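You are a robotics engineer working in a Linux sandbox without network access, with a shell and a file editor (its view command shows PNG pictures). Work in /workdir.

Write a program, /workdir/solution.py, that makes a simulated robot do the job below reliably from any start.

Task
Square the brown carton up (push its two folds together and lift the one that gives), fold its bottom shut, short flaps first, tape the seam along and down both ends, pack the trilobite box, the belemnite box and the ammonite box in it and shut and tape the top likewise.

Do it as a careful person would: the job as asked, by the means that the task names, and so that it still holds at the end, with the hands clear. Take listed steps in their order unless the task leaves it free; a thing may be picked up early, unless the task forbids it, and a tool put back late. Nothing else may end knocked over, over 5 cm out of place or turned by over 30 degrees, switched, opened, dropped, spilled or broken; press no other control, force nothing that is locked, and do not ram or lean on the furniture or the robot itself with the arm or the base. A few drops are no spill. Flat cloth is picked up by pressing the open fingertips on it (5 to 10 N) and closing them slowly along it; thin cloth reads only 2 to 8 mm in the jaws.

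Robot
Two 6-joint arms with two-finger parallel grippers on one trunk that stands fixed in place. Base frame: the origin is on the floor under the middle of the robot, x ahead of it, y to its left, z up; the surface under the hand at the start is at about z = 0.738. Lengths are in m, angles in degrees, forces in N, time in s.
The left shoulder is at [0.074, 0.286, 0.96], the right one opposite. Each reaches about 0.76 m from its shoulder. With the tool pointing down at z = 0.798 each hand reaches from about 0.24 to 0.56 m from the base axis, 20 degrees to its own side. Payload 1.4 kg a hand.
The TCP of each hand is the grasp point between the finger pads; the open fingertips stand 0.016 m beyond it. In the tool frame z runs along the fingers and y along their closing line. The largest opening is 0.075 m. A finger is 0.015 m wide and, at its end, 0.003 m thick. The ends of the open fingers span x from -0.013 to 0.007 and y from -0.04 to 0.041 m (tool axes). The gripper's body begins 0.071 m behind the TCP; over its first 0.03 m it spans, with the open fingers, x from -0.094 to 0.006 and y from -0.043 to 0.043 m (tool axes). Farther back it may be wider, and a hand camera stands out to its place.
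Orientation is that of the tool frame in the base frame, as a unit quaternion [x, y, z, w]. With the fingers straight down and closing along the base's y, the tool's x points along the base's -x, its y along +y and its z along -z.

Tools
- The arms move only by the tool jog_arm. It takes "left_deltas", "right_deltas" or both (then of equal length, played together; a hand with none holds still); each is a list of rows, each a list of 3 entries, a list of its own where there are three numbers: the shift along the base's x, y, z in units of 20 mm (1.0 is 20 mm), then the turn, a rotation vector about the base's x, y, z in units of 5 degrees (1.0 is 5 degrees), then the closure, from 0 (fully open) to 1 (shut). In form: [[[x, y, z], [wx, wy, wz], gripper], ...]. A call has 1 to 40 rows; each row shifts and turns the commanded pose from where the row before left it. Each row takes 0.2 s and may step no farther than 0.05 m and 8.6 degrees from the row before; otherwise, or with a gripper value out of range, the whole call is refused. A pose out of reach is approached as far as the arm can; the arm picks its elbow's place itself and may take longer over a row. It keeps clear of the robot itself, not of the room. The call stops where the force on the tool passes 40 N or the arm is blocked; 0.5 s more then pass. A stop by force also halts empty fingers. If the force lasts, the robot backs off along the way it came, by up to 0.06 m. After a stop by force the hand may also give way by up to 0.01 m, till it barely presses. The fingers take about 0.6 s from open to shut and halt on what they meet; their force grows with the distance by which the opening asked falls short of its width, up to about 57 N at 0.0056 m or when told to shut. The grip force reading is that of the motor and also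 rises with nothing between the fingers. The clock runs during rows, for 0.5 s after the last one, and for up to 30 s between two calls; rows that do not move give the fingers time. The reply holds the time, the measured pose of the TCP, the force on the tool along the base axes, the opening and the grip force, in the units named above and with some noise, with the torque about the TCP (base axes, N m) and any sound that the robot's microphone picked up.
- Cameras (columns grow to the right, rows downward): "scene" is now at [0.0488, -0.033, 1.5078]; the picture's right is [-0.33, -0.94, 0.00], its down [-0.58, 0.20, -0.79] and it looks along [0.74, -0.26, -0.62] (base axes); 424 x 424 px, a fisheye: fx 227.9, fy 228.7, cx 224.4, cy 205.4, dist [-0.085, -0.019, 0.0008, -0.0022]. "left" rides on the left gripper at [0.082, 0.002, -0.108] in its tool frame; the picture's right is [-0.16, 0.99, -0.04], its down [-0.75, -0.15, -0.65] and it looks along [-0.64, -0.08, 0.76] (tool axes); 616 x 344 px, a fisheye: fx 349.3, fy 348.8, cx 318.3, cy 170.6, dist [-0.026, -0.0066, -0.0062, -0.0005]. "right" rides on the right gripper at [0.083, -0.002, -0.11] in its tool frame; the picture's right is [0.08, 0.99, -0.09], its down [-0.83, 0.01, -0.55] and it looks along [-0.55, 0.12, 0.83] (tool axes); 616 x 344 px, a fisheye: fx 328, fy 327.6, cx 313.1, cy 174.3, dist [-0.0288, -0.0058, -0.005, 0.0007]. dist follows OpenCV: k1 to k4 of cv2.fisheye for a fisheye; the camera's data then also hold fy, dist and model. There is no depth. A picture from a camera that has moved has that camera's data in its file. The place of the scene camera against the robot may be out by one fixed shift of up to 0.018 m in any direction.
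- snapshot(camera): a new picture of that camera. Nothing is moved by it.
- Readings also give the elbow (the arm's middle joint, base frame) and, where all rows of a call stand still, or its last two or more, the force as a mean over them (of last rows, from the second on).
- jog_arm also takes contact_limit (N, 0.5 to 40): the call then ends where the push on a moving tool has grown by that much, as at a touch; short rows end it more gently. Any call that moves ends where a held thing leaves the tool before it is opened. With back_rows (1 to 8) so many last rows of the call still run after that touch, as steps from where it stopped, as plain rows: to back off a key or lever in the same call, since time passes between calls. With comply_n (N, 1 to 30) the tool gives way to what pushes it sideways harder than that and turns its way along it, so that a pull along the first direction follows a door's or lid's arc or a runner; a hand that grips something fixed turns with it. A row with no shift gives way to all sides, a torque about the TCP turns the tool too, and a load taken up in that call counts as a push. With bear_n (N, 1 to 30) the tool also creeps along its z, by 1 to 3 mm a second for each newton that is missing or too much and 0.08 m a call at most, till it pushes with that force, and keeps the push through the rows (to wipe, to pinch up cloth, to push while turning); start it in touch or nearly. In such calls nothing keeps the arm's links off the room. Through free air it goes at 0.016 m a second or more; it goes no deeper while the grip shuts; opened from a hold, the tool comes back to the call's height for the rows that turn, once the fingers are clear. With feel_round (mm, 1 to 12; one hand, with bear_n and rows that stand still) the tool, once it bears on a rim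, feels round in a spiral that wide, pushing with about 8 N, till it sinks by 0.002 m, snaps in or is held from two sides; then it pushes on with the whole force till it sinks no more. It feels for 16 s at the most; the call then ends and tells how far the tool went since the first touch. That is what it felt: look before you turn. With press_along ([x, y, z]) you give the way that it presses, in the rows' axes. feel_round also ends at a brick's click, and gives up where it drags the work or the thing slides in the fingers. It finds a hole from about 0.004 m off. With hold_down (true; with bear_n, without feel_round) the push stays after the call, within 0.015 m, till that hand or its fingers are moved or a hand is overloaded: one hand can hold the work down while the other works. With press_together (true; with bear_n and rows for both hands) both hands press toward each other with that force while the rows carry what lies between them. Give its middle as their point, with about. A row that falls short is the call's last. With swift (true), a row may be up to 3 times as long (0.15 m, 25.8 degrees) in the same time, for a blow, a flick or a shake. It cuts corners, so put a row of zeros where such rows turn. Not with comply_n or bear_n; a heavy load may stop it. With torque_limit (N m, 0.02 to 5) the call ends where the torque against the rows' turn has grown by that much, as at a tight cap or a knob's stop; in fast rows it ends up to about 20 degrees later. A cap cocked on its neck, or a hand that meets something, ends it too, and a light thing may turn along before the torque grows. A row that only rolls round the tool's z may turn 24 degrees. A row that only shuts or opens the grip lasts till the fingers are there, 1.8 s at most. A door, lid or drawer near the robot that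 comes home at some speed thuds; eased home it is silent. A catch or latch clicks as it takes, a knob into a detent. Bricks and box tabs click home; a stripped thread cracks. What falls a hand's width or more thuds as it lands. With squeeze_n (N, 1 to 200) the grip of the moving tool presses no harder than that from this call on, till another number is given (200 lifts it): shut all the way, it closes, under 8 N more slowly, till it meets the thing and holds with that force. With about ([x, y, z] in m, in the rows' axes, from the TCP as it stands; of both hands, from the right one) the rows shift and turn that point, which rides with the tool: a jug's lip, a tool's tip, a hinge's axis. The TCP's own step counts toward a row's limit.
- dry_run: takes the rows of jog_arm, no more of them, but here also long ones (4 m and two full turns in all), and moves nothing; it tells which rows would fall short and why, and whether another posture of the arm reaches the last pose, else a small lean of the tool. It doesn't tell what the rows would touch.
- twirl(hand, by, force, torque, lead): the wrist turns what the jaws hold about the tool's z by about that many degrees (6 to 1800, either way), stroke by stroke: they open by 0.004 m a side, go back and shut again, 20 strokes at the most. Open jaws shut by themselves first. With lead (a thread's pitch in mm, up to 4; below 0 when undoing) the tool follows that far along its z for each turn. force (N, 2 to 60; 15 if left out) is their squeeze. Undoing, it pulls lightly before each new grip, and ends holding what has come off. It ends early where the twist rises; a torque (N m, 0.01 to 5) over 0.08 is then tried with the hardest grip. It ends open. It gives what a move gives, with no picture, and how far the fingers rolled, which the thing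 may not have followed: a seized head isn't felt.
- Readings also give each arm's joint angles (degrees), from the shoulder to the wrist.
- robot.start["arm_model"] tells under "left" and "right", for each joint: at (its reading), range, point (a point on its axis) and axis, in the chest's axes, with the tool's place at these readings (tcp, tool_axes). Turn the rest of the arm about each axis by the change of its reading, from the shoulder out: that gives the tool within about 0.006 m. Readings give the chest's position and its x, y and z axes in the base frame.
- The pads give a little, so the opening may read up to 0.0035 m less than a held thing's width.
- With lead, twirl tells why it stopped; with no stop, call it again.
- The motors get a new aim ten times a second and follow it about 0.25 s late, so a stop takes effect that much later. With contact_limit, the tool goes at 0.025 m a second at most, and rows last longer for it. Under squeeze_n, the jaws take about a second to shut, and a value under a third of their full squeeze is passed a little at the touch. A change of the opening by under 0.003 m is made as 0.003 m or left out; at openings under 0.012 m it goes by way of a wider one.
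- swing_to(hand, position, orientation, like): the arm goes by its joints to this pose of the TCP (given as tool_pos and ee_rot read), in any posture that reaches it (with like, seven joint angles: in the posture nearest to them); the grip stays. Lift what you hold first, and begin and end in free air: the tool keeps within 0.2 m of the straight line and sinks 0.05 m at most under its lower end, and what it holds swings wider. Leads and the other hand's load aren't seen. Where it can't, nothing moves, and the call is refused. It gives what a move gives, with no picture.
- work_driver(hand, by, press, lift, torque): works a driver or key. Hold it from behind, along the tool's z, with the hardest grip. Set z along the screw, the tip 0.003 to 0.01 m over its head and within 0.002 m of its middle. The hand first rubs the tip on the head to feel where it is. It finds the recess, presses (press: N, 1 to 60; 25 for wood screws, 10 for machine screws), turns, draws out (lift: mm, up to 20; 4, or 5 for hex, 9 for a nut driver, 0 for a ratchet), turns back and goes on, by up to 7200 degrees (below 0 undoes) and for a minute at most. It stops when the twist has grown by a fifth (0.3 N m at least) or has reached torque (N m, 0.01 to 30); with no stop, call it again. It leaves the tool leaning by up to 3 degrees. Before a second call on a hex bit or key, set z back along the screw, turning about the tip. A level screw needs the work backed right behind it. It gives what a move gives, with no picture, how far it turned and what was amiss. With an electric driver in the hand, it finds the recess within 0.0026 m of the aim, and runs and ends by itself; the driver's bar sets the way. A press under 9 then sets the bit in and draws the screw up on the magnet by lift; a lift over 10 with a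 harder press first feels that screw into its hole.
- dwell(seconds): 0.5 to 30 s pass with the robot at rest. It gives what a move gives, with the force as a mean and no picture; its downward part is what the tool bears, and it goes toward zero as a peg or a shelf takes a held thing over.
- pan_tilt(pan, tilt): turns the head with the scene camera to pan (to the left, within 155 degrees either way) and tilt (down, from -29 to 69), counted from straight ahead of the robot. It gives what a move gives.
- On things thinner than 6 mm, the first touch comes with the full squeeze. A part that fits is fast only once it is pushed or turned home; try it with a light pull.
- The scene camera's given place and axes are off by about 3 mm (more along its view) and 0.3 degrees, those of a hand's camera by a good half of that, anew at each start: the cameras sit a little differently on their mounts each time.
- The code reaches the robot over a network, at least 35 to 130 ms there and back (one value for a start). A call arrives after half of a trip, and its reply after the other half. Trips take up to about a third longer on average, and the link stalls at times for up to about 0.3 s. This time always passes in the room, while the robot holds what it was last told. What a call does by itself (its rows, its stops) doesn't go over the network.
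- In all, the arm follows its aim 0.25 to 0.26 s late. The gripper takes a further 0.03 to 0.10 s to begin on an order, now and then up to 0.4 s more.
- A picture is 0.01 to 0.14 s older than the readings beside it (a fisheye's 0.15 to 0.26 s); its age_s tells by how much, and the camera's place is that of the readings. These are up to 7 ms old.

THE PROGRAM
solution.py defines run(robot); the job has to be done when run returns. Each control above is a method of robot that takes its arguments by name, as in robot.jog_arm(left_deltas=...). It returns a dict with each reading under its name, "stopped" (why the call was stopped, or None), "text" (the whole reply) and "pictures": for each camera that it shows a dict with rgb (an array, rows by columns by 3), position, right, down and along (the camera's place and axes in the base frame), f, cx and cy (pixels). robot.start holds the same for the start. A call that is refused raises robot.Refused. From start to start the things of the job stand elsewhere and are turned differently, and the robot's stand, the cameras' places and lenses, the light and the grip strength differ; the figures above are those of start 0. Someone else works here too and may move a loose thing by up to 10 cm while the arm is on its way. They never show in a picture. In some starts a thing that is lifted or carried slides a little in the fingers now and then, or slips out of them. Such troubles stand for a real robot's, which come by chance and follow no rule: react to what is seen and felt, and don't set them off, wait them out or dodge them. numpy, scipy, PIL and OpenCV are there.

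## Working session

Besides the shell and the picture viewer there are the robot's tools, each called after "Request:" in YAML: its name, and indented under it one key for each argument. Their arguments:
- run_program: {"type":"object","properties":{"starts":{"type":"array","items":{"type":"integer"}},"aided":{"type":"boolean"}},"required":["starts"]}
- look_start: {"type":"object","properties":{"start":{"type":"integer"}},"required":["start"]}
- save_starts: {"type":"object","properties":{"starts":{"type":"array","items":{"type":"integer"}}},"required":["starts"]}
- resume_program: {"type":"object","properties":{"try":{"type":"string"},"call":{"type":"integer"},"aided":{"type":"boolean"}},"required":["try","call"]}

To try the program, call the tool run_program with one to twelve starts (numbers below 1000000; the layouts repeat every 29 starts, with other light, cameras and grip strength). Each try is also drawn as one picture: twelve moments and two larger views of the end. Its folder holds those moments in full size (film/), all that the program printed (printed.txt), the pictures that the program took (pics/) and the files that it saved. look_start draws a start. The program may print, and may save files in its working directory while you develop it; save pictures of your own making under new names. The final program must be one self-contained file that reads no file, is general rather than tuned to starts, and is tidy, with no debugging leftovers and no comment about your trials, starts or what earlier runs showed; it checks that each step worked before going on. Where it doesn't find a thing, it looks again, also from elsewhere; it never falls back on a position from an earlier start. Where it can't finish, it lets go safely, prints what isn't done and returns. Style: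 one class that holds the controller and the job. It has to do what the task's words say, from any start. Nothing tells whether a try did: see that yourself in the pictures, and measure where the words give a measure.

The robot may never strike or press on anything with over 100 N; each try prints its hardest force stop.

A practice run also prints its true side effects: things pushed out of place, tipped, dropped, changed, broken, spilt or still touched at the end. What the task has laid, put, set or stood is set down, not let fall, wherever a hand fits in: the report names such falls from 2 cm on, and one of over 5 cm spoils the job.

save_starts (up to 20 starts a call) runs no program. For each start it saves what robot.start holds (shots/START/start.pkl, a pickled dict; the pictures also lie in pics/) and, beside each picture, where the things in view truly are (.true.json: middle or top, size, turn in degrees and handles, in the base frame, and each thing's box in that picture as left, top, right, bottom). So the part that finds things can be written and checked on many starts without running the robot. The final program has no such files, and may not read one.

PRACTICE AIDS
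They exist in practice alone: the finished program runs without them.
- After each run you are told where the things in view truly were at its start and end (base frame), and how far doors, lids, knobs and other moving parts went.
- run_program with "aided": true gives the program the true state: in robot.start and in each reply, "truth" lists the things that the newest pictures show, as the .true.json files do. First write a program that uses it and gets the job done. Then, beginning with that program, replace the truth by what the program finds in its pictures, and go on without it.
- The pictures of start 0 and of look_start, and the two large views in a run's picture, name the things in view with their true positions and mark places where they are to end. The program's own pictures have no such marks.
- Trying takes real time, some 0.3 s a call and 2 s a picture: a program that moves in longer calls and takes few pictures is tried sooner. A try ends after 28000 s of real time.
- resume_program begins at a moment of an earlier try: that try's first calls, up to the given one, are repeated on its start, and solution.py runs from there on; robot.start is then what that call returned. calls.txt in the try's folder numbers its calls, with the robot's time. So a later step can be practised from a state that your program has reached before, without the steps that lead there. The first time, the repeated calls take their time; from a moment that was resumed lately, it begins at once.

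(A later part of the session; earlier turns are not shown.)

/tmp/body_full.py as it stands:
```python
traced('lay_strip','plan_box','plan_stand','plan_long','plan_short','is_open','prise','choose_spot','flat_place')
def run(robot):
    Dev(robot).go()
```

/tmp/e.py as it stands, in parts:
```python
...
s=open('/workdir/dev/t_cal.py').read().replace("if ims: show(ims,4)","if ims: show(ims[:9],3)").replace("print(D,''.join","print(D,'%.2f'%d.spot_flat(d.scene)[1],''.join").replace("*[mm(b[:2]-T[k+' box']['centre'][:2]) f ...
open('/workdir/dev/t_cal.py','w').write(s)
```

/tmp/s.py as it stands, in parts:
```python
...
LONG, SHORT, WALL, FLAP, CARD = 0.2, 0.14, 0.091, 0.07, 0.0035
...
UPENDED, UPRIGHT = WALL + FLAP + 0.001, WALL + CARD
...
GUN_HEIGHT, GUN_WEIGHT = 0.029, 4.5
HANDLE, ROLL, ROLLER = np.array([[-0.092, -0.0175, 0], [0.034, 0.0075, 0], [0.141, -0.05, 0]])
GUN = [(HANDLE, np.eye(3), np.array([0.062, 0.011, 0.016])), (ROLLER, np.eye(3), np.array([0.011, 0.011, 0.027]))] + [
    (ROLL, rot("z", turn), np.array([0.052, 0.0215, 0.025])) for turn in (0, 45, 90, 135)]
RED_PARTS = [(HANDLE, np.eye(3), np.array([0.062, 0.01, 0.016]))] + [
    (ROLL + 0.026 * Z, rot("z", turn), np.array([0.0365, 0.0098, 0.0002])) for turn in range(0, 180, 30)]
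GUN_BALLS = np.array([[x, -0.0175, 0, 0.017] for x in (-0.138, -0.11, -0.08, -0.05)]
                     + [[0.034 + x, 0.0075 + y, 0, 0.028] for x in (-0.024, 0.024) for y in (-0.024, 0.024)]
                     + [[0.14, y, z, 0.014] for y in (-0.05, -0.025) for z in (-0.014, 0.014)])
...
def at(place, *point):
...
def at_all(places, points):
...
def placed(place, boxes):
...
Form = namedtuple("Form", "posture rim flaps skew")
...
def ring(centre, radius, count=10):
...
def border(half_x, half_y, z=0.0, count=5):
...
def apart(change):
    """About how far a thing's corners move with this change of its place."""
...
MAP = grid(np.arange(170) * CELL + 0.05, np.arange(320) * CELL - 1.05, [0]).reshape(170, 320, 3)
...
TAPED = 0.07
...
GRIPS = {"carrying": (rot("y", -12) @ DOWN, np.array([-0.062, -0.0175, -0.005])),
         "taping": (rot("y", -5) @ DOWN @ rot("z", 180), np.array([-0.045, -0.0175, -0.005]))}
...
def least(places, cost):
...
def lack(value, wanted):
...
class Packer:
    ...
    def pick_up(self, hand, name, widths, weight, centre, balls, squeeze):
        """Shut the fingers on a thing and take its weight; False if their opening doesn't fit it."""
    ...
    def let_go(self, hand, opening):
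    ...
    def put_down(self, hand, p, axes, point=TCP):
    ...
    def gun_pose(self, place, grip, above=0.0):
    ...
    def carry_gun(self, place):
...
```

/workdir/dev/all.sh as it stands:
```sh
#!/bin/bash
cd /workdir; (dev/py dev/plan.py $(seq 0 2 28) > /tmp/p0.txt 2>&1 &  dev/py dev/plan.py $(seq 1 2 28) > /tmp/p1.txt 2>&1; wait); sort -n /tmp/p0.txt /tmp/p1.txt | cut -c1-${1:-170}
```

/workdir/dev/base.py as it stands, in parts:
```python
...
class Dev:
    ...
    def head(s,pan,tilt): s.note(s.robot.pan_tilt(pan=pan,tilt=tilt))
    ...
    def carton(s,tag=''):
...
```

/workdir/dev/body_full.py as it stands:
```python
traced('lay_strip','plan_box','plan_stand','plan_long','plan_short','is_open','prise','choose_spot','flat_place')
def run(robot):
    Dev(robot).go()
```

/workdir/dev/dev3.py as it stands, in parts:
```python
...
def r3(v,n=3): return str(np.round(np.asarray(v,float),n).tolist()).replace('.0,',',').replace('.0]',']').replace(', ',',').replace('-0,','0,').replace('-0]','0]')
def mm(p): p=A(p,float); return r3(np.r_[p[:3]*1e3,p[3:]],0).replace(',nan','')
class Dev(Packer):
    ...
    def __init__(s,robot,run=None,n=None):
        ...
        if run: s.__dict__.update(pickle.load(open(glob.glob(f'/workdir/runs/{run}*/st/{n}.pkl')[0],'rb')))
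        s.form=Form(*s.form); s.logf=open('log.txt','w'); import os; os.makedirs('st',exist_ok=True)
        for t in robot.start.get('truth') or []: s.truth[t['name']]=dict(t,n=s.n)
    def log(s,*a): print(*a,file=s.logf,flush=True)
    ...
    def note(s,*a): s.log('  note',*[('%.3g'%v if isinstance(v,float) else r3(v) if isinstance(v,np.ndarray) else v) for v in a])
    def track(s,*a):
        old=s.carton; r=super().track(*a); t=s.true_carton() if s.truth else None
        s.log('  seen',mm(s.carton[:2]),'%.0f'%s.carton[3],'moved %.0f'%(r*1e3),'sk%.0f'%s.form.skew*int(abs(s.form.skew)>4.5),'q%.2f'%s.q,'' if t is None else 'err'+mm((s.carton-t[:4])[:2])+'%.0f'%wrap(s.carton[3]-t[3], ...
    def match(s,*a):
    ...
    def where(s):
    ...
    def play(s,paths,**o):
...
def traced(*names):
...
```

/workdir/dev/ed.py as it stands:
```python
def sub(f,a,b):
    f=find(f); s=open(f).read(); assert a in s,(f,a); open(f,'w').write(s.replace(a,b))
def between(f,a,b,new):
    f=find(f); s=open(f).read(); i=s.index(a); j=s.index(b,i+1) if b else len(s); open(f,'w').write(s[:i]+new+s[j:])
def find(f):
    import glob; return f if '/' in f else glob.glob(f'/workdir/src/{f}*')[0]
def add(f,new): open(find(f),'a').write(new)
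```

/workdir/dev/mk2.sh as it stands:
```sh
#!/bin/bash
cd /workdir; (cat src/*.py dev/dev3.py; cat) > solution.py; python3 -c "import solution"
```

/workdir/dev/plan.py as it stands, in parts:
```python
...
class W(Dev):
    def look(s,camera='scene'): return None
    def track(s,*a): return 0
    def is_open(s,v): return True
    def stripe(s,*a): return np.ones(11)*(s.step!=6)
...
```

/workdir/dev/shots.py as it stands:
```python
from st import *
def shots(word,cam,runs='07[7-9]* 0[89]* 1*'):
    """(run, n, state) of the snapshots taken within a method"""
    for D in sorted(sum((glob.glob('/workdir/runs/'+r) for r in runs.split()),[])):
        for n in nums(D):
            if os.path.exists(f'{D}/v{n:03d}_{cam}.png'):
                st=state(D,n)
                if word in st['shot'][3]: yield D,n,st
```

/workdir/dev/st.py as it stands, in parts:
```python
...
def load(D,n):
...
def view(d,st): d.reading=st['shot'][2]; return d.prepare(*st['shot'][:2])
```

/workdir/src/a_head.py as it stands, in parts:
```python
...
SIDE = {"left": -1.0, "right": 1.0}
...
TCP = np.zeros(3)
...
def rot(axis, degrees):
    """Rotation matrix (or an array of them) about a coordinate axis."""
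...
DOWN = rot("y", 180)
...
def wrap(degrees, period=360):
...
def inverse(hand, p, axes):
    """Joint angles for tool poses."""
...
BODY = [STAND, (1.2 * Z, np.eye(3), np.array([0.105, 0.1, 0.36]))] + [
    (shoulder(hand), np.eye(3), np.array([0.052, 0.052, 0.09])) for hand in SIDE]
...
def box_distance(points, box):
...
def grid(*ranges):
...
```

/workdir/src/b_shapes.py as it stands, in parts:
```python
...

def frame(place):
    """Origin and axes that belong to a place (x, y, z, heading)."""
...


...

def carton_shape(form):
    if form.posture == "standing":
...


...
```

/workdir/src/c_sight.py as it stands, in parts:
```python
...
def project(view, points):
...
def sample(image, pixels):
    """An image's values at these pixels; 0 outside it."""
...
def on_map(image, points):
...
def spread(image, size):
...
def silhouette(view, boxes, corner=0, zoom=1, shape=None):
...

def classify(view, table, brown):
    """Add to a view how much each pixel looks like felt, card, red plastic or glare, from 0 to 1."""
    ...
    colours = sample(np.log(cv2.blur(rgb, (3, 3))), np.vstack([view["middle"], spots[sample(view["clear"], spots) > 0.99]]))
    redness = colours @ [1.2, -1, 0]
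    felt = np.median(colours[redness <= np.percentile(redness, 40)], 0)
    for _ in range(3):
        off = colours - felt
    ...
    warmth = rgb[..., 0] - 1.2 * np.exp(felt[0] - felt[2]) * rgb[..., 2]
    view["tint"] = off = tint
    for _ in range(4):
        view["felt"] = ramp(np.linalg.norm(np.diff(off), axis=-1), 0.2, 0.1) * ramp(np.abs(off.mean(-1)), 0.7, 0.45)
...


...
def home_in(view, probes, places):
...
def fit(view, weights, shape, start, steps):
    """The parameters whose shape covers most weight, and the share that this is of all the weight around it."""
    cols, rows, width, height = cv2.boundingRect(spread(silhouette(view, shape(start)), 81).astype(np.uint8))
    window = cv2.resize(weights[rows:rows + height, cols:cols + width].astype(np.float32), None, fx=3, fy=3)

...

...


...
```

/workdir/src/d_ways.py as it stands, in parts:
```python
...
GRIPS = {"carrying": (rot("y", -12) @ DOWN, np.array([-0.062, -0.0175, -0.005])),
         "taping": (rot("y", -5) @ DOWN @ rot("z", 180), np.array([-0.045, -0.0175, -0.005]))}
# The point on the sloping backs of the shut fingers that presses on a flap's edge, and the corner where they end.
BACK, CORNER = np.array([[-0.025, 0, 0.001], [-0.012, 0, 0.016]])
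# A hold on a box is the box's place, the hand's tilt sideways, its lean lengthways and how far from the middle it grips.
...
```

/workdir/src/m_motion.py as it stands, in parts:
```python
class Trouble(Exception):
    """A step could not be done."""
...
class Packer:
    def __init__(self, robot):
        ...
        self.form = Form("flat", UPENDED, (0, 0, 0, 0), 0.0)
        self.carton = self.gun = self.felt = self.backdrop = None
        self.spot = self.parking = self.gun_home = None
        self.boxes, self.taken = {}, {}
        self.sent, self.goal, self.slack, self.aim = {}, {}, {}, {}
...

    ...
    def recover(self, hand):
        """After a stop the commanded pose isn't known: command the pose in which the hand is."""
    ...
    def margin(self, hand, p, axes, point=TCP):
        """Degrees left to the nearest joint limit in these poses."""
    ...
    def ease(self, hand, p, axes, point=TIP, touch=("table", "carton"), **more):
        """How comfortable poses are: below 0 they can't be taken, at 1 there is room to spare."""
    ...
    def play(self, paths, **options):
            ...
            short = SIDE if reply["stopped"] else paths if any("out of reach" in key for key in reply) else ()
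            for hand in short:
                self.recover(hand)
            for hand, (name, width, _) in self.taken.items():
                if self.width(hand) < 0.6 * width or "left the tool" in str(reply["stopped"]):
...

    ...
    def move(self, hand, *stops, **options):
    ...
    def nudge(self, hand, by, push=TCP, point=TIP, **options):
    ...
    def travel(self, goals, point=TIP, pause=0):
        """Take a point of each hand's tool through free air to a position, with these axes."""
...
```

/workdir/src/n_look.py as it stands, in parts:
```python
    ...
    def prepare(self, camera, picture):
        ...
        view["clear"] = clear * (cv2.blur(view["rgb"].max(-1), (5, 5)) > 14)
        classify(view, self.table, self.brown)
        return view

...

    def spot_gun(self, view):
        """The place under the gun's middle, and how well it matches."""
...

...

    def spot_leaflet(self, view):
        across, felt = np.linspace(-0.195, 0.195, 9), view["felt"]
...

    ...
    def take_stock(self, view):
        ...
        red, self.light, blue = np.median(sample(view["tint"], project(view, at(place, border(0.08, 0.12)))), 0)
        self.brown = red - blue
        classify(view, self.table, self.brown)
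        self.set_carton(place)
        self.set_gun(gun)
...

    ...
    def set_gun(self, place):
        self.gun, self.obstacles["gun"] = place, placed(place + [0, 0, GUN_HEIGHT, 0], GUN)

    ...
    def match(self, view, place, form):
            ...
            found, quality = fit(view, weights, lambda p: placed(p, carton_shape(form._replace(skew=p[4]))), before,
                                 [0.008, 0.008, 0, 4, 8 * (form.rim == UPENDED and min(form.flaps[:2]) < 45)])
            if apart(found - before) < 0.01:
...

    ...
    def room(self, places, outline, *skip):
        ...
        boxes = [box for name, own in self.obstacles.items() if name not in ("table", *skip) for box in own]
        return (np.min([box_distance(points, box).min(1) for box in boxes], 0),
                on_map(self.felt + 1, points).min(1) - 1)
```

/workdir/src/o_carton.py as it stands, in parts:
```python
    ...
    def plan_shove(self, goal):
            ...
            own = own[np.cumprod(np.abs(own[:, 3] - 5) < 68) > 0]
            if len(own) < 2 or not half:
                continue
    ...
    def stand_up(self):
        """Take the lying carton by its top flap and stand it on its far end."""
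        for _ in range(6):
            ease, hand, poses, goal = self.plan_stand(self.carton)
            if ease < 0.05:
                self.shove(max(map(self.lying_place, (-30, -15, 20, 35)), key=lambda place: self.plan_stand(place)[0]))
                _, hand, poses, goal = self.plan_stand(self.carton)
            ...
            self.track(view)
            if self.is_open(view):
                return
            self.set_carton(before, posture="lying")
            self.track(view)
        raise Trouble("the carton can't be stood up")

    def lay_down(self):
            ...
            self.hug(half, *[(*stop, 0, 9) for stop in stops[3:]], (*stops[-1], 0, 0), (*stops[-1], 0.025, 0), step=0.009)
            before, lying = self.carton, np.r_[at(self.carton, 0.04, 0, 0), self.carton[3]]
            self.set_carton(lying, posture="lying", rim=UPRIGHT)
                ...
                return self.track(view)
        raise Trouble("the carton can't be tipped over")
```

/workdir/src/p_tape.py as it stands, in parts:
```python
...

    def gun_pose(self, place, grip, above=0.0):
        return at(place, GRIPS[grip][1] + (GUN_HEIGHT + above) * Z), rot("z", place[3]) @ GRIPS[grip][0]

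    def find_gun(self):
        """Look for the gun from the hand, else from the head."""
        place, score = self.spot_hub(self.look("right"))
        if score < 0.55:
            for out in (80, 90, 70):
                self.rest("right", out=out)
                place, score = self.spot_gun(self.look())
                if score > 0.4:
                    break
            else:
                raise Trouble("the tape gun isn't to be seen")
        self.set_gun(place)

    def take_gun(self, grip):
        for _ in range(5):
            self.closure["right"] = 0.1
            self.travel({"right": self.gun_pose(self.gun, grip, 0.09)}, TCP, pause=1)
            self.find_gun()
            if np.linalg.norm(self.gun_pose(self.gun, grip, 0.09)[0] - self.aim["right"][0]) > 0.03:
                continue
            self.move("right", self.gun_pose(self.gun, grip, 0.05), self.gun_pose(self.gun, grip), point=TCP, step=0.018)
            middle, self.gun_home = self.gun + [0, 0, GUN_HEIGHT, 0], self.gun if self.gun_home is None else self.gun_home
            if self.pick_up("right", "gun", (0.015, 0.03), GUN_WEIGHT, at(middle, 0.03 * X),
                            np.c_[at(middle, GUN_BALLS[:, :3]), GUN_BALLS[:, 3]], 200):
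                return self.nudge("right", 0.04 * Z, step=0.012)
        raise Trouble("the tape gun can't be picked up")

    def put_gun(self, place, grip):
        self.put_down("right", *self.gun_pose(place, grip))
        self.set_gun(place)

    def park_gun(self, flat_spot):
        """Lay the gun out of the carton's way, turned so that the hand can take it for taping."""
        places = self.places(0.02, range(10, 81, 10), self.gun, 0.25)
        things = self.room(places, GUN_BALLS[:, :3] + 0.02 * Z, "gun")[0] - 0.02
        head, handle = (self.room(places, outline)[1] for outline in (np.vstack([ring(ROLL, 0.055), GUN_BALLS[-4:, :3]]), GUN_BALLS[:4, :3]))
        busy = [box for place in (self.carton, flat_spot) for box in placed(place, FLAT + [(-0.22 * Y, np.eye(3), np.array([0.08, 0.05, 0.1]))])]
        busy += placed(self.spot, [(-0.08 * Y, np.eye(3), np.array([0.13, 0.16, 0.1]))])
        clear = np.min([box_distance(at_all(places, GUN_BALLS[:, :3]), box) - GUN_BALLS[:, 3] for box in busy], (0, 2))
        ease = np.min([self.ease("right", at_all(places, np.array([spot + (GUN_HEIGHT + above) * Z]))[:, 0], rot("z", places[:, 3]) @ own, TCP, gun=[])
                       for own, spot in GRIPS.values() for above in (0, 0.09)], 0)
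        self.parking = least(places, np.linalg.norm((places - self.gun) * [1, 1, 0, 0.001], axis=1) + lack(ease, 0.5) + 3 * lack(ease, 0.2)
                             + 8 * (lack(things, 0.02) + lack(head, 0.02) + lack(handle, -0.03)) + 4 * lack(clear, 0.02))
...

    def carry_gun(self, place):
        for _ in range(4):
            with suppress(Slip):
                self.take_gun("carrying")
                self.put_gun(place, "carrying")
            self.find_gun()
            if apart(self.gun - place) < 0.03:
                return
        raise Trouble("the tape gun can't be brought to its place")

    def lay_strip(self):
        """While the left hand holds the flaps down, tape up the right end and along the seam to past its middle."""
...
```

Request:
resume_program:
  try: "081_start2035"
  call: 126
  aided: true

```text
start 2035: the program ran to its end; ended at 280 s after 18 calls; force stops 0; side effects: loan back bottom is still touched; loan front bottom is still touched; loan gun is still touched; picture: runs/083_start2035/film.png
truly, at the start (base frame, m): brown carton middle [0.332, -0.206, 0.745], turned -66.0 degrees; trilobite box middle [0.439, 0.026, 0.77], turned -91.0 degrees; brown carton inside top [0.296, -0.222, 0.817], turned -66.0 degrees; belemnite box middle [0.358, 0.02, 0.77], turned 78.0 degrees; ammonite box middle [0.263, 0.024, 0.77], turned -103.0 degrees; loan board middle [0.35, 0.023, 0.75], turned -97.0 degrees; brown carton left bottom flap middle [0.249, -0.211, 0.751], turned to 0.0 degrees (shut 90.0, open 0.0); brown carton front bottom flap middle [0.258, -0.24, 0.745], turned to 0.0 degrees (shut 90.0, open 0.0); brown carton left wall middle [0.319, -0.179, 0.751], turned to 2.0 degrees (shut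 90.0, open 0.0); brown carton back bottom flap middle [0.316, -0.367, 0.754], turned to 0.0 degrees (shut 90.0, open 0.0); brown carton left top flap middle [0.39, -0.146, 0.751], turned to 0.0 degrees (shut 90.0, open 0.0); brown carton back wall middle [0.39, -0.333, 0.754], turned to 178.0 degrees (shut 90.0, open 0.0); brown carton front top flap middle [0.406, -0.172, 0.745], turned to 0.0 degrees (shut 90.0, open 0.0); brown carton back top flap middle [0.464, -0.3, 0.754], turned to 0.0 degrees (shut 90.0, open 0.0); carton leaflet middle [0.653, -0.329, 0.876], turned -87.0 degrees; red tape gun middle [0.294, -0.609, 0.772], turned 6.0 degrees
truly, at the end (base frame, m): brown carton middle [0.351, -0.2, 0.86], turned -90.0 degrees; trilobite box middle [0.439, 0.026, 0.77], turned -91.0 degrees; brown carton inside top [0.423, -0.2, 0.899], turned -90.0 degrees; belemnite box middle [0.358, 0.02, 0.77], turned 78.0 degrees; ammonite box middle [0.263, 0.024, 0.77], turned -103.0 degrees; brown carton left bottom flap middle [0.422, -0.137, 0.901], turned to 90.0 degrees (shut 90.0, open 0.0); brown carton left wall middle [0.423, -0.101, 0.86], turned to 87.6 degrees (shut 90.0, open 0.0); red tape gun middle [0.42, -0.419, 1.045], turned 17.0 degrees; brown carton front bottom flap middle [0.387, -0.2, 0.905], turned to 90.3 degrees (shut 90.0, open 0.0); brown carton back bottom flap middle [0.459, -0.206, 0.905], turned to 90.3 degrees (shut 90.0, open 0.0); brown carton back wall middle [0.495, -0.206, 0.86], turned to 92.4 degrees (shut 90.0, open 0.0); brown carton right bottom flap middle [0.424, -0.269, 0.901], turned to 90.0 degrees (shut 90.0, open 0.0); brown carton left top flap middle [0.423, -0.102, 0.782], turned to 1.2 degrees (shut 90.0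, open 0.0); brown carton front top flap middle [0.351, -0.2, 0.778], turned to -0.2 degrees (shut 90.0, open 0.0); brown carton back top flap middle [0.493, -0.206, 0.778], turned to 2.6 degrees (shut 90.0, open 0.0); brown carton right wall middle [0.423, -0.305, 0.86], turned to 87.6 degrees (shut 90.0, open 0.0)
truly, parts that move: brown carton left bottom flap turns from 90 (shut) to 0 (open) degrees: 0 at the start, 0 to 90 on the way, 90 at the end; brown carton front bottom flap turns from 90 (shut) to 0 (open) degrees: 0 at the start, 0 to 90.3 on the way, 90.3 at the end; brown carton left wall turns from 90 (shut) to 0 (open) degrees: 2 at the start, 2 to 87.6 on the way, 87.6 at the end; brown carton back bottom flap turns from 90 (shut) to 0 (open) degrees: 0 at the start, 0 to 90.3 on the way, 90.3 at the end; brown carton left top flap turns from 90 (shut) to 0 (open) degrees: 0 at the start, 0 to 1.2 on the way, 1.2 at the end; brown carton back wall turns from 90 (shut) to 0 (open) degrees: 178 at the start, 92.4 to 178 on the way, 92.4 at the end; brown carton front top flap turns from 90 (shut) to 0 (open) degrees: 0 at the start, -0.2 to 0 on the way, -0.2 at the end; brown carton back top flap turns from 90 (shut) to 0 (open) degrees: 0 at the start, 0 to 2.7 on the way, 2.6 at the end
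```

```bash
cd /workdir && grep -v settle runs/083*/log.txt | sed -E 's/ e\[[^]]*\]//; s/travel<lay_strip//' | cut -c1-130 | tail -n +4
```

```text
132 t266 lay_strip r [268,-663,821] w22 q[-69,32,98,43,83,92]  gun=[306,-630,843,18,6]
  in hand [46,-18,-2] [-46,-1,-10] 132 58.1
133 t267 lay_strip r [293,-656,847] w22 q[-66,27,100,40,82,85]  gun=[324,-615,867,28,13]
  in hand [46,-17,-2] [-48,0,-10] 133 57.5
134 t268 lay_strip r [319,-642,875] w22 q[-62,22,103,36,80,78]  gun=[341,-595,893,39,20]
  in hand [46,-16,-3] [-47,1,-11] 134 58.2
135 t270 lay_strip r [347,-625,901] w22 q[-59,17,106,31,78,69]  gun=[356,-573,913,51,28]
  in hand [45,-15,-4] [-49,1,-12] 135 57.9
136 t271 lay_strip r [373,-602,932] w22 q[-54,11,109,26,76,60]  gun=[371,-550,935,64,37]
  in hand [44,-14,-3] [-49,2,-12] 136 58.5
137 t272 lay_strip r [397,-575,962] w22 q[-50,5,113,20,74,50]  gun=[383,-525,956,75,47]
  in hand [43,-14,-3] [-51,2,-13] 137 58.4
138 t273 lay_strip r [416,-545,991] w22 q[-46,-1,117,13,72,40]  gun=[392,-504,974,85,56]
  in hand [42,-14,-3] [-52,2,-14] 138 57.5
139 t274 lay_strip r [431,-513,1017] w22 q[-41,-7,121,6,70,30]  gun=[401,-484,991,94,65]
  in hand [40,-15,-3] [-53,2,-14] 139 57.5
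140 t275 lay_strip r [440,-484,1044] w22 q[-37,-13,125,0,68,21]  gun=[408,-468,1011,100,73]
  in hand [39,-16,-3] [-54,1,-14] 140 58.2
141 t276 lay_strip r [445,-455,1061] w22 q[-33,-17,129,-6,66,13]  gun=[414,-451,1025,104,80]
  in hand [38,-16,-3] [-55,1,-15] 141 58.0
142 t278 lay_strip r [446,-431,1079] w22 q[-30,-22,133,-12,65,6]  gun=[419,-437,1040,104,86]
  in hand [38,-17,-2] [-55,0,-14] 142 57.5
143 t279 lay_strip r [444,-409,1089] w22 q[-28,-25,138,-18,63,-1]  gun=[420,-424,1050,76,91]
  in hand [38,-18,-3] [-55,-1,-14] 143 57.8
144 t280 lay_strip r [442,-401,1084] w22 q[-27,-26,140,-21,63,-3]  gun=[420,-419,1045,20,91]
  in hand [37,-18,-2] [-55,-1,-14] 144 57.8
END
```

```bash
cd /workdir && dev/mk2.sh < dev/body_full.py; dev/py dev/t_trk.py 2042:47 2042:54 2046:65; Q=s/x/x/ W=230 dev/lr 081_start2042 51 54;  Q=s/x/x/ W=230 dev/lr 081_start2046 60 66 | grep -v plan_st; grep -hE "choose|flat_pl" runs/081_start204[26]/log.txt
```

```text
2042:47 47 q0.97 brown 0.50 light 0.58
2042:54 54 q0.26 brown 0.50 light 0.58
2046:65 65 q-0.10 brown 0.60 light 0.72
51 t99 hug l [449,-193,814] e[1,-3,0] q[50,58,61,22,96,55] | r [478,-467,814] e[5,3,0] q[-32,46,76,51,60,-32] C=[460,-328,752,4,0]
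 seen [465,-329] 4 moved 5 q0.94 err[5,0]0
53 t101 travel<flank l [453,-145,770] e[2,3,2] q[44,66,50,38,85,47] | r [478,-510,767] e[-1,-1,-1] q[-34,67,46,69,68,-30] 
 seen [473,-240] -2 moved 89 q0.26 err[13,88]-6
! prise False 
TROUBLE the carton is out of reach
61 t142 travel<flank l [378,-78,799] e[-4,1,-3] q[38,44,94,15,65,47] | r [328,-336,801] e[-3,-1,-1] q[-29,40,105,58,59,9] 
 seen [356,-203] -11 moved 4 q0.98 err[1,4]0
63 t145 hug l [374,-98,764] e[-2,3,0] F[-1,-4,0] q[41,50,93,9,66,50] | r [332,-306,764] e[-4,-1,0] F[2,5,-1] q[-24,44,109,48,58,14] C=[358,-202,807,-11,0]
64 t148 hug l [416,-124,789] e[1,3,-7] q[39,69,45,48,58,29] | r [289,-357,796] e[5,-4,-1] q[-41,31,123,45,57,16] C=[353,-238,807,-33,0] lw=89
 seen [446,-248] 15 moved 116 sk30 q-0.10 err[93,-11]48
TROUBLE the carton is out of reach
! choose_spot [460,-260,743,10] 
! flat_place [460,-330,743,5] 
! choose_spot [370,-230,734,10] 
! flat_place [350,-280,734,-10] 0.7s
```

View /tmp/a.png

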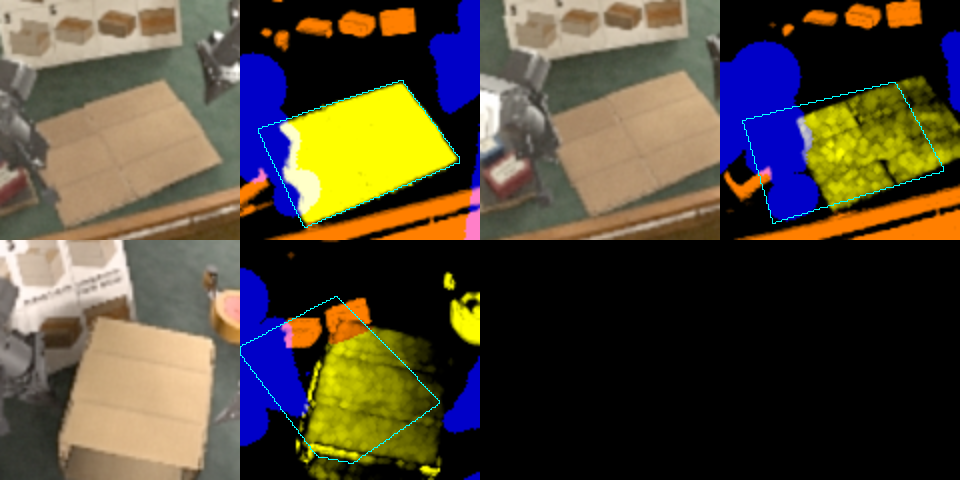

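```bash
cd /workdir && cat > dev/t_col.py <<'E'
from shots import *
import collections
R=collections.defaultdict(list)
for D,n,st in shots('','scene','078* 079*44 081*'):
    if st.get('carton') is None or st.get('backdrop') is None: continue
    d=load(D,n); v=view(d,st); L=np.log(cv2.GaussianBlur(v['rgb']+8,(0,0),.6)); f=(L-v['tint'])[0,0]
    m=(cv2.erode(silhouette(v,d.obstacles['carton']),np.ones((13,13)))*v['clear'])>0
    if m.sum()<50: continue
    c=(L[...,0]-L[...,2])[m]; sp=MAP[d.felt>.03][::7]+d.table*Z; px=project(v,sp); px=px[sample(v['clear']*(1-spread(silhouette(v,d.obstacles['carton']),15)),px)>.99]; g=sample(L,px); g=g[:,0]-g[:,2]
    R[D[-4:],round(float(d.brown),2)].append((f[0]-f[2],*np.percentile(g,[50,90]),*np.percentile(c,[15,50])))
print('felt est | map felt 50, 90 | card 15, 50  (min,max)')
for k,v in R.items(): print(*k,len(v),*['%.2f..%.2f'%(np.percentile(x,3),x.max()) for x in np.array(v).T],sep='  ')
E
dev/py dev/t_col.py
```

```text
felt est | map felt 50, 90 | card 15, 50  (min,max)
2032  0.47  76  0.10..0.14  0.09..0.12  0.12..0.60  0.50..0.61  0.56..0.65
2037  0.64  1  -0.01..-0.01  -0.02..-0.02  0.02..0.02  0.61..0.61  0.63..0.63
2037  0.65  68  -0.02..0.00  -0.02..-0.00  0.02..0.11  0.56..0.66  0.63..0.91
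2039  0.5  82  -0.08..-0.04  -0.08..-0.05  -0.05..0.23  0.40..0.52  0.43..0.58
2044  0.62  102  0.01..0.05  -0.00..0.02  0.03..0.59  0.49..0.63  0.57..0.71
2050  0.63  69  0.01..0.06  0.01..0.02  0.05..0.29  0.24..0.80  0.62..0.89
2030  0.48  52  0.06..0.14  0.05..0.07  0.07..0.64  0.06..0.61  0.28..0.65
2035  0.62  23  -0.03..-0.01  -0.03..-0.02  -0.00..0.10  0.60..0.72  0.61..0.79
2042  0.5  8  0.09..0.28  0.09..0.10  0.13..0.14  0.59..0.60  0.60..0.62
2046  0.6  9  0.04..0.22  0.04..0.05  0.08..0.13  0.58..0.63  0.61..0.66
2048  0.66  60  -0.08..-0.01  -0.07..-0.04  -0.01..0.50  -0.08..0.77  -0.05..0.80
```

```bash
cd /workdir && dev/py - <<'E'
from ed import *
sub('c_','def classify(view, table, brown):','def classify(view, table, brown, felt):')
sub('c_','''    redness = colours @ [1.2, -1, 0]
    felt = np.median(colours[redness <= np.percentile(redness, 40)], 0)
''','''    if felt is None:
        redness = colours @ [1.2, -1, 0]
        felt = np.median(colours[redness <= np.percentile(redness, 25)], 0)
''')
sub('c_','''    view["tint"] = off = tint
''','''    view["green"], view["tint"], off = felt, tint, tint
''')
sub('n_','''        classify(view, self.table, self.brown)
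        return view''','''        classify(view, self.table, self.brown, self.green)
        return view''')
sub('n_','''        self.brown = red - blue
        classify(view, self.table, self.brown)
''','''        self.brown, self.green = red - blue, view["green"]
        classify(view, self.table, self.brown, self.green)
''')
sub('m_','self.carton = self.gun = self.felt = self.backdrop = None','self.carton = self.gun = self.green = self.felt = self.backdrop = None')
sub('n_','''        return (np.min([box_distance(points, box).min(1) for box in boxes], 0),
                on_map(self.felt + 1, points).min(1) - 1)''','''        outer, inner = (np.array([box_distance(points, (centre, axes, half * [1, 1, k])) for centre, axes, half in boxes]) for k in (1, 20))
        return np.where(outer < 0, inner, outer).min((0, 2)), on_map(self.felt + 1, points).min(1) - 1''')
E
dev/re; W=150 dev/lr 081_start2048 239 265 | grep -v "jaws\|travel<rest"
```

```text
239 t486 hug<lay_down l [498,-54,838] e[0,3,-8] | r [572,-304,851] e[2,0,5] C=[582,-172,797,-174,90]
 seen [581,-170] 8 moved 94 q0.97 err[nan]2
 note [0.051,0.106,0.457,0.393,0.432,0.339,0.405,0.395,0.487]
242 t495 travel<flank l [559,-44,876] e[-3,-2,1] | r [603,-297,877] e[3,2,2] C=[582,-172,797,-174,90]
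 seen [581,-170] 8 moved 1 q0.98 err[-1,3]2
244 t497 hug l [567,-63,841] e[1,4,4] F[1,-6,-1] | r [594,-276,829] e[-2,-4,-8] F[-1,3,2] C=[582,-168,797,-174,90]
245 t502 hug l [449,-71,871] e[2,0,1] | r [493,-328,866] e[0,0,-4] C=[478,-202,797,-174,90]
 seen [478,-202] 7 moved 9 q0.95 err[0,1]1
 note left 1
 note right 1
247 t505 travel<flank l [436,-75,893] e[-2,0,-4] | r [467,-334,893] e[-1,1,-4] 
 seen [478,-202] 7 moved 1 q0.95 err[0,1]1
249 t507 hug<lay_down l [440,-104,866] e[0,-2,7] F[2,-12,-1] | r [462,-304,854] e[-5,3,-5] F[-2,8,1] C=[480,-198,799,-175,90] rtf=10
250 t510 hug<lay_down l [415,-105,908] e[10,1,2] F[-1,-9,1] | r [432,-307,909] e[0,5,3] F[-2,9,0] C=[406,-208,846,-176,133]
 # 251 scene C=[404,-208,845,-176,133]
252 t516 hug<lay_down l [507,-66,840] e[1,3,-6] | r [539,-326,847] e[0,-2,2] C=[431,-210,823,-156,180] rtf=5
 seen [454,-194] 23 moved 33 q0.95 err[23,16]-1
 note [0.032,0.006,0.023,0.018,0.017,0.013,0.035,0.015,0.007]
 seen [494,-183] 26 moved 38 q0.96 err[63,27]2
== 7 standing it upright call 255
! plan_stand (0.397 right ([393,-209,899] z[0.6,0.67,-0.44]x[-0.68,0.72,0.16]) [470,-200,749,-5]) 1.1s
257 t526 travel<stand_up r [362,-220,884] e[-2,0,-7] w41 
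 seen [494,-183] 26 moved 0 q0.95 err[63,27]2
259 t528 stand_up r [390,-207,897] e[-2,2,-2] w41 C=[444,-198,823,-163,180]
261 t532 stand_up r [415,-169,956] e[-2,1,2] C=[462,-190,823,-160,180]
263 t534 stand_up r [404,-177,947] e[1,0,2] w30 
 seen [484,-176] 18 moved 43 q0.95 err[23,14]-2
! is_open False 
 seen [526,-166] 21 moved 37 q0.96 err[64,24]1
! plan_stand (0.397 right ([423,-184,899] z[0.65,0.62,-0.44]x[-0.62,0.77,0.16]) [470,-200,749,-5]) 1.2s
```

```bash
cd /workdir && for r in 081_start2048 081_start2039 079_start2044 078_start2037 078_start2032 078_start2050; do awk '/== 6/{f=1} /== 7/{f=0} f' runs/$r/log.txt | grep -E "hug<lay" | head -3 | sed -E 's/ w0 q\[[^]]*\]//g; s/ t[0-9]+ hug<lay_down//; s/ [a-z]{2,3}=-?[0-9]+//g' | cut -c1-150 | tail -n 2; done
```

```text
237 l [420,-100,904] e[17,7,-2] F[0,-9,1] | r [458,-305,908] e[-2,1,3] F[-3,9,0]  C=[434,-202,873,-173,36]
239 l [498,-54,838] e[0,3,-8] | r [572,-304,851] e[2,0,5]  C=[582,-172,797,-174,90]
204 l [383,-116,905] e[20,4,6] F[0,-10,0] | r [413,-319,898] e[-2,1,-1] F[-2,9,0]  C=[403,-214,874,-173,9]
206 l [459,-73,833] e[-1,3,-6] | r [527,-327,841] e[3,-2,2]  C=[508,-197,817,-170,0]
203 l [395,-107,891] e[13,3,3] F[0,-10,0] | r [419,-313,887] e[-3,1,-1] F[-2,9,1]  C=[414,-210,847,-174,13]
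205 l [480,-58,822] e[0,4,-5] | r [531,-318,829] e[1,-4,1]  C=[472,-190,805,-174,0]
211 l [394,-107,893] e[17,2,2] F[-1,-8,2] | r [417,-309,891] e[-4,3,0] F[-2,9,1]  C=[430,-205,876,-173,36]
213 l [477,-63,827] e[2,2,-4] | r [527,-318,832] e[-2,-2,0]  C=[516,-186,809,-175,0]
224 l [374,-112,900] e[14,7,-1] F[1,-10,0] | r [419,-316,899] e[-4,0,-2] F[-3,9,0]  C=[404,-210,872,-169,8]
226 l [452,-60,835] e[-1,4,-6] | r [530,-311,843] e[-1,-3,2]  C=[505,-179,819,-167,0]
217 l [407,-104,897] e[16,3,5] F[-1,-10,1] | r [426,-307,897] e[-3,3,4] F[-2,10,-1]  C=[438,-202,882,-174,45]
219 l [489,-59,827] e[0,2,-6] | r [532,-316,828] e[-5,-2,-4]  C=[528,-184,807,-176,0]
```

```bash
cd /workdir && dev/py - <<'E'
from ed import *
between('o_','''            before, lying = self.carton''','''        raise Trouble("the carton can't be tipped''','''            lying = np.r_[at(self.carton, 0.04, 0, 0), self.carton[3]]
            self.set_carton(lying, posture="lying", rim=UPRIGHT)
            self.rest(*SIDE)
            view = self.look()
            self.track(view, posture="standing", flaps=(0, 0, 0, 0))
            if self.is_open(view):
                return
            self.track(view, rim=UPENDED, flaps=(90, 90, 90, 90))
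            if (self.stripe(view, grid([0], np.linspace(-0.08, 0.08, 9), [UPENDED + CARD])) > 1.5 * TAPED).sum() < 5:
                return self.track(view, posture="lying", rim=UPRIGHT)
''')
sub('o_','''            lying = np.r_[at(self.carton, 0.04, 0, 0), self.carton[3]]
            self.set_carton(lying, posture''','''            self.set_carton(np.r_[at(self.carton, 0.04, 0, 0), self.carton[3]], posture''')
sub('o_','''        for _ in range(6):
            ease, hand, poses, goal''','''        for _ in range(6):
            if self.form.posture == "standing":
                return
            ease, hand, poses, goal''')
sub('o_','''            if self.is_open(view):
                return
            self.set_carton(before, posture="lying")
            self.track(view)
''','''            if not self.is_open(view):
                self.set_carton(before, posture="lying")
                self.track(view)
''')
sub('o_','''        for _ in range(6):
            if self.form.posture == "standing":''','''        for _ in range(7):
            if self.form.posture == "standing":''')
between('n_','    def track(','    def is_open','''    def track(self, view=None, **changes):
        """Look where the carton is, with these changes to its form; return how far that is from where it was thought to be."""
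        before = self.carton
        self.set_carton(before, **changes)
        place, form, quality = self.match(view or self.look(), before, self.form)
        if quality > 0.45:
            self.set_carton(place, skew=form.skew)
        return apart(self.carton - before)

''')
sub('dev/dev3.py','''    def track(s,*a):
        old=s.carton; r=super().track(*a)''','''    def track(s,*a,**k):
        old=s.carton; r=super().track(*a,**k)''')
sub('dev/plan.py','def track(s,*a): return 0','def track(s,*a,**k): s.set_carton(s.carton,**k); return 0')
sub('dev/plan.py','def is_open(s,v): return True','def is_open(s,v): return s.step!=6')
E
dev/re; W=170 dev/lr 081_start2048 115 120; W=150 dev/lr 081_start2030 97 107 | grep -v jaws
```

```text
115 t245 shut_far r [531,-243,927] e[9,-1,1] F[-2,-1,-3] C=[464,-202,866,25,90] lw=88 bbf=74
116 t247 bend_long<shut_far l [448,-124,933] e[1,2,2] w3 
117 t248 jaws<shut_far l [446,-126,932] e[-1,1,1] w13 lw=87 bbf=75
118 t249 shut_far l [427,-83,931] e[0,2,2] w13 C=[421,-194,866,11,90] lbf=83 lw=88 bbf=40 rbf=88
119 t250 shut_far r [499,-253,874] e[-24,-11,-40] F[0,0,0] C=[399,-192,866,3,90] bbf=39
 seen [404,-192] 6 moved 69 q0.97 err[5,0]2
98 t235 travel<flank l [374,-182,859] e[-5,-1,-4] | r [570,-355,865] e[-3,0,3] 
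 seen [477,-269] 48 moved 2 q0.95 err[10,-2]-1
100 t238 hug l [392,-195,824] e[-8,5,-1] F[4,-5,-2] | r [551,-338,812] e[-4,0,-13] F[-5,1,1] C=[465,-266,854,49,90]
101 t242 hug l [438,-112,855] e[1,-1,-2] | r [485,-370,861] e[2,-1,3] C=[490,-257,854,39,90] lw=66 tri=[584,53,765,-33,0] bel=[483,-98,765,-117,0] amm
 seen [501,-259] 39 moved 62 sk-24 q0.96 err[12,-2]0
103 t246 travel<flank l [414,-159,854] e[-4,-1,-9] | r [580,-358,862] e[-4,2,-1] 
 seen [501,-259] 39 moved 0 sk-23 q0.96 err[12,-2]0
105 t249 hug l [447,-188,839] e[12,-9,14] F[0,0,0] | r [555,-325,815] e[-12,14,-10] F[-1,-1,1] C=[466,-270,854,69,90] lw=61
106 t253 hug l [437,-109,855] e[0,2,-3] | r [484,-371,859] e[1,-2,2] C=[386,-230,854,57,90] lw=72
 seen [395,-231] 57 moved 94 sk-20 q0.96 err[9,-1]0
```

```bash
cd /workdir && dev/py - <<'E'
from ed import *
sub('o_','''            if len(own) < 2 or not half:''','''            if len(own) < 2 or quarter % 2 and self.form.posture != "flat" and (self.form.posture == "lying" or shears(self.form)):''')
sub('n_','8 * (form.rim == UPENDED and min(form.flaps[:2]) < 45)','8 * shears(form)')
sub('b_','''def carton_shape(form):''','''def shears(form):
    """Whether the opened carton has no folded flaps yet that keep it square."""
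    return form.posture != "flat" and form.rim == UPENDED and min(form.flaps[:2]) < 45


def carton_shape(form):''')
sub('o_','''quarter % 2 and self.form.posture != "flat" and (self''','''quarter % 2 and (self''')
sub('b_','''def frame(place):''','''def gun_shape(place, face, parts=GUN):
    """The gun's parts at a place, as it lies on its proper face (1) or on the other one (-1)."""
    return placed(place + [0, 0, GUN_HEIGHT, 0], [(centre * [1, face, 1], axes, half) for centre, axes, half in parts])


def frame(place):''')
between('n_','    def spot_gun','    def spot_leaflet','''    def spot_gun(self, view, face=1):
        """The place under the middle of the gun, if it lies on this face, and how well it matches."""
        thing, lift = np.max([view["card"], view["red"], view["glare"], (1 - view["felt"]) / 2], 0), GUN_HEIGHT * Z
        handle = HANDLE + lift + grid(np.linspace(-0.052, 0.045, 6), [0], [0.008])
        around = np.vstack([handle[:5] + 0.034 * Y, handle[:5] - 0.034 * Y, handle[:1] - 0.03 * X, ring(ROLL + lift, 0.09)[[2, 3, 7, 8]]])
        probes = [(spread(view["red"], 3), handle), (thing, ring(ROLL + lift, 0.046)), (1 - thing, around)]
        place, score = home_in(view, [(image, points * [1, face, 1]) for image, points in probes], self.places(0.015, range(-180, 180, 10)))
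        fitted = fit(view, (2 * thing - 1) * view["clear"], lambda p: gun_shape(p, face), place, [0.004, 0.004, 0, 2])[0]
        return (fitted if np.linalg.norm(fitted[:2] - place[:2]) < 0.025 else place), score

    def spot_hub(self, view, face=1):
        """The same from its red handle and hub, in a view from close by."""
        handle, hub = HANDLE + grid(np.linspace(-0.02, 0.055, 5), [0], [GUN_HEIGHT + 0.014]), ROLL + (GUN_HEIGHT + 0.026) * Z
        red = np.maximum(view["red"], view["glare"])
        probes = [(red, handle), (red, ring(hub, 0.027)), (1 - view["red"], ring(hub, 0.047)),
                  (1 - red, np.vstack([handle[:4] + 0.022 * Y, handle[:4] - 0.022 * Y, ring(hub, 0.066)]))]
        place, score = home_in(view, [(image, points * [1, face, 1]) for image, points in probes],
                               self.places(0.008, self.gun[3] + np.arange(-20, 21, 5), self.gun, 0.04))
        return fit(view, (red + view["red"] / 2 - 0.75) * view["clear"], lambda p: gun_shape(p, face, RED_PARTS), place,
                   [0.002, 0.002, 0, 1])[0], score

''')
sub('c_','''    window = cv2.resize(weights''','''    if not width:
        return start, 0.0
    window = cv2.resize(weights''')
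sub('n_','placed(place + [0, 0, GUN_HEIGHT, 0], GUN)','gun_shape(place, self.face)')
sub('m_','''        self.boxes, self.taken = {}, {}''','''        self.face, self.boxes, self.taken = 1, {}, {}''')
sub('m_','''            for hand in short:
                self.recover(hand)
''','''            pressing = {hand: [self.aim[hand]] for hand in short if hand not in paths and self.aim[hand][2].any()}
            for hand in short:
                self.recover(hand)
            if pressing:
                self.play(pressing)
''')
sub('d_','''np.array([-0.045, -0.0175, -0.005]))}''','''np.array([-0.045, -0.0175, -0.005]))}
# To be turned over, the gun is held lightly by this point and swings about its far end.
BUTT, SWING = np.array([-0.134, 0.0175, GUN_HEIGHT]), 0.286''')
between('p_','    def gun_pose','    def park_gun','''    def gun_pose(self, place, grip, above=0.0):
        turn = rot("z", place[..., 3])
        return place[..., :3] + turn @ (GRIPS[grip][1] * [1, self.face, 1]) + (GUN_HEIGHT + above) * Z, turn @ GRIPS[grip][0]

    def gun_ease(self, places, grip):
        return np.min([self.ease("right", *self.gun_pose(np.array(places), grip, above), TCP, gun=[]) for above in (0, 0.09)], 0)

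    def find_gun(self):
        """Look for the gun from the hand, else from the head."""
        for out in (None, 80, 95, 10):
            if out:
                self.rest("right", out=out)
            view, spot = (self.look(), self.spot_gun) if out else (self.look("right"), self.spot_hub)
            place, score, face = max(((*spot(view, face), face) for face in (1, -1)), key=lambda seen: seen[1] + seen[2] * self.face / 20)
            self.note(score, face)
            if score > (0.4 if out else 0.55):
                self.face = face
                return self.set_gun(place)
        raise Trouble("the tape gun isn't to be seen")

    def hover(self, grip):
        """Bring the open right hand over the gun and look; False if the gun lies elsewhere."""
        self.closure["right"] = 0.1
        self.travel({"right": self.gun_pose(self.gun, grip, 0.09)}, TCP, pause=1)
        self.find_gun()
        return np.linalg.norm(self.gun_pose(self.gun, grip, 0.09)[0] - self.aim["right"][0]) < 0.03

    def take_gun(self, grip):
        for _ in range(5):
            if not self.hover(grip):
                continue
            self.move("right", self.gun_pose(self.gun, grip, 0.05), self.gun_pose(self.gun, grip), point=TCP, step=0.018)
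            middle, self.gun_home = self.gun + [0, 0, GUN_HEIGHT, 0], self.gun if self.gun_home is None else self.gun_home
            if self.pick_up("right", "gun", (0.015, 0.03), GUN_WEIGHT, at(middle, 0.03 * X),
                            np.c_[at(middle, GUN_BALLS[:, :3] * [1, self.face, 1]), GUN_BALLS[:, 3]], 200):
                return self.nudge("right", 0.04 * Z, step=0.012)
        raise Trouble("the tape gun can't be picked up")

    def put_gun(self, place, grip):
        self.put_down("right", *self.gun_pose(place, grip))
        self.set_gun(place)

    def move_gun(self, place):
        """Lay the gun at a place, with the grip that suits both ends of the way."""
        grip = max(GRIPS, key=lambda grip: min(*self.gun_ease([self.gun, place], grip), 0.1))
        self.take_gun(grip)
        self.put_gun(place, grip)

    def plan_turnover(self, places):
        """How easily the gun is turned over at these places, and the poses of the hand that does it."""
        angles = np.radians([0, 90, 75, 60, 45, 30, 15, 0])
        points = at_all(places, BUTT + SWING * np.c_[np.cos(angles) * (np.arange(8) > 0), 0 * angles, 0.92 * np.sin(angles)])
        leans = grid((0, 180), range(-45, 46, 15), range(-45, 46, 15), (-15, 0, 15))
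        axes = (rot("z", places[:, 3, None, None]) @ rot("x", leans[:, 3:] * np.sin(angles)) @ rot("z", leans[:, :1])
                @ rot("y", leans[:, 1:3] @ np.linspace([1, 0], [0, 1], 8).T) @ DOWN)
        picks = np.minimum(self.margin("right", points[:, None], axes).min(2), 12) - np.abs(leans[:, 1:]).sum(1) / 50
        axes = axes[np.arange(len(places)), picks.argmax(1)]
        return self.ease("right", points, axes, TCP, gun=[], other=self.aim["left"]).min(1), points, axes

    def turn_gun_over(self):
        """Lift the gun by the end of its handle till it hangs from the fingers, and lay it down the other way."""
        places = self.places(0.03, range(0, 360, 20), self.parking, 0.2)
        things, felt = self.room(places, np.vstack([border(0.15, 0.06, 0.02), [0.02 * Z]]), "gun")
        cost = 8 * lack(things, 0.03) + 5 * lack(felt, 0.0) + lack(np.max([self.gun_ease(places, grip) for grip in GRIPS], 0), 0.3)
        places, cost = places[np.argsort(cost)[:150]], np.sort(cost)[:150]
        self.move_gun(least(places, cost + lack(self.plan_turnover(places)[0], 0.6)))
        self.find_gun()
        _, (points,), (axes,) = self.plan_turnover(self.gun[None])
        self.travel({"right": (points[0] + 0.06 * Z, axes[0])}, TCP)
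        self.move("right", (points[0], axes[0]), point=TCP, step=0.018)
        if self.pick_up("right", "gun", (0.015, 0.03), GUN_WEIGHT / 2, points[0], np.zeros((0, 4)), 20):
            for i in range(1, 8):
                self.move("right", (points[i], axes[i]), point=TCP, step=0.012)
            self.let_go("right", 0.066)
            self.nudge("right", 0.09 * Z)
            self.face = 1
            self.set_gun(np.r_[at(self.gun, 2 * BUTT[0] + SWING, 0, 0), self.gun[3] + 180])

''')
sub('p_','''        ease = np.min([self.ease("right", at_all(places, np.array([spot + (GUN_HEIGHT + above) * Z]))[:, 0], rot("z", places[:, 3]) @ own, TCP, gun=[])
                       for own, spot in GRIPS.values() for above in (0, 0.09)], 0)
''','''        ease = np.min([self.gun_ease(places, grip) for grip in GRIPS], 0)
''')
between('p_','    def carry_gun','    def lay_strip','''    def carry_gun(self, place):
        """Bring the gun to a place, lying on its proper face."""
        for _ in range(6):
            with suppress(Slip):
                self.move_gun(place) if self.face > 0 else self.turn_gun_over()
            self.find_gun()
            if self.face > 0 and apart(np.r_[(self.gun - place)[:3], wrap(self.gun[3] - place[3])]) < 0.03:
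                return
        raise Trouble("the tape gun can't be brought to its place")

''')
sub('dev/dev3.py',"s.form=Form(*s.form);","s.form=Form(*s.form); s.obstacles['stand']=BODY;")
E
dev/mk2.sh <<'E'
traced('lay_strip','plan_box','plan_stand','plan_long','plan_short','is_open','prise','choose_spot','flat_place')
def run(robot):
    s=Dev(robot,'081_start2035',136)
    try:
        s.find_gun(); s.carry_gun(s.parking)
    except Trouble as e: s.log('TROUBLE',e)
E
dev/py - <<'E'
from st import *
import time
d=load('081_start2035',136); d.face=-1; d.set_gun(np.array([.291,-.578,d.table,97])); d.obstacles['stand']=BODY
def mg(p):
    e,P,AX=d.plan_turnover(p[None]); print(mm(p),e,[d.gun_ease([d.gun,p],g).round(2) for g in GRIPS],time.process_time()-t)
    for a,b in zip(P[0],AX[0]): print(mm(a),r3(b[:,2],2),r3(inverse('right',a,b),0))
    raise SystemExit
d.move_gun=mg; t=time.process_time(); d.turn_gun_over()
E
```

```text
[414,-603,743,340] [0.78762937] [array([-7.63,  1.  ]), array([ 1.  , -7.61])] 0.7814001709999999
[294,-541,772] [0.24,-0.09,-0.97] [-46,27,122,17,84,-25]
[294,-541,1035] [0.31,-0.11,-0.94] [-47,8,83,72,81,-26]
[364,-566,1026] [0.38,-0.14,-0.92] [-43,19,72,67,81,-21]
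[428,-590,1000] [0.44,-0.16,-0.88] [-40,30,64,60,81,-18]
[484,-610,958] [0.5,-0.18,-0.85] [-38,39,60,50,81,-15]
[527,-625,904] [0.56,-0.2,-0.8] [-37,47,60,37,80,-14]
[554,-635,840] [0.61,-0.22,-0.76] [-36,54,65,22,80,-12]
[563,-639,772] [0.66,-0.24,-0.71] [-36,60,72,4,79,-12]
```

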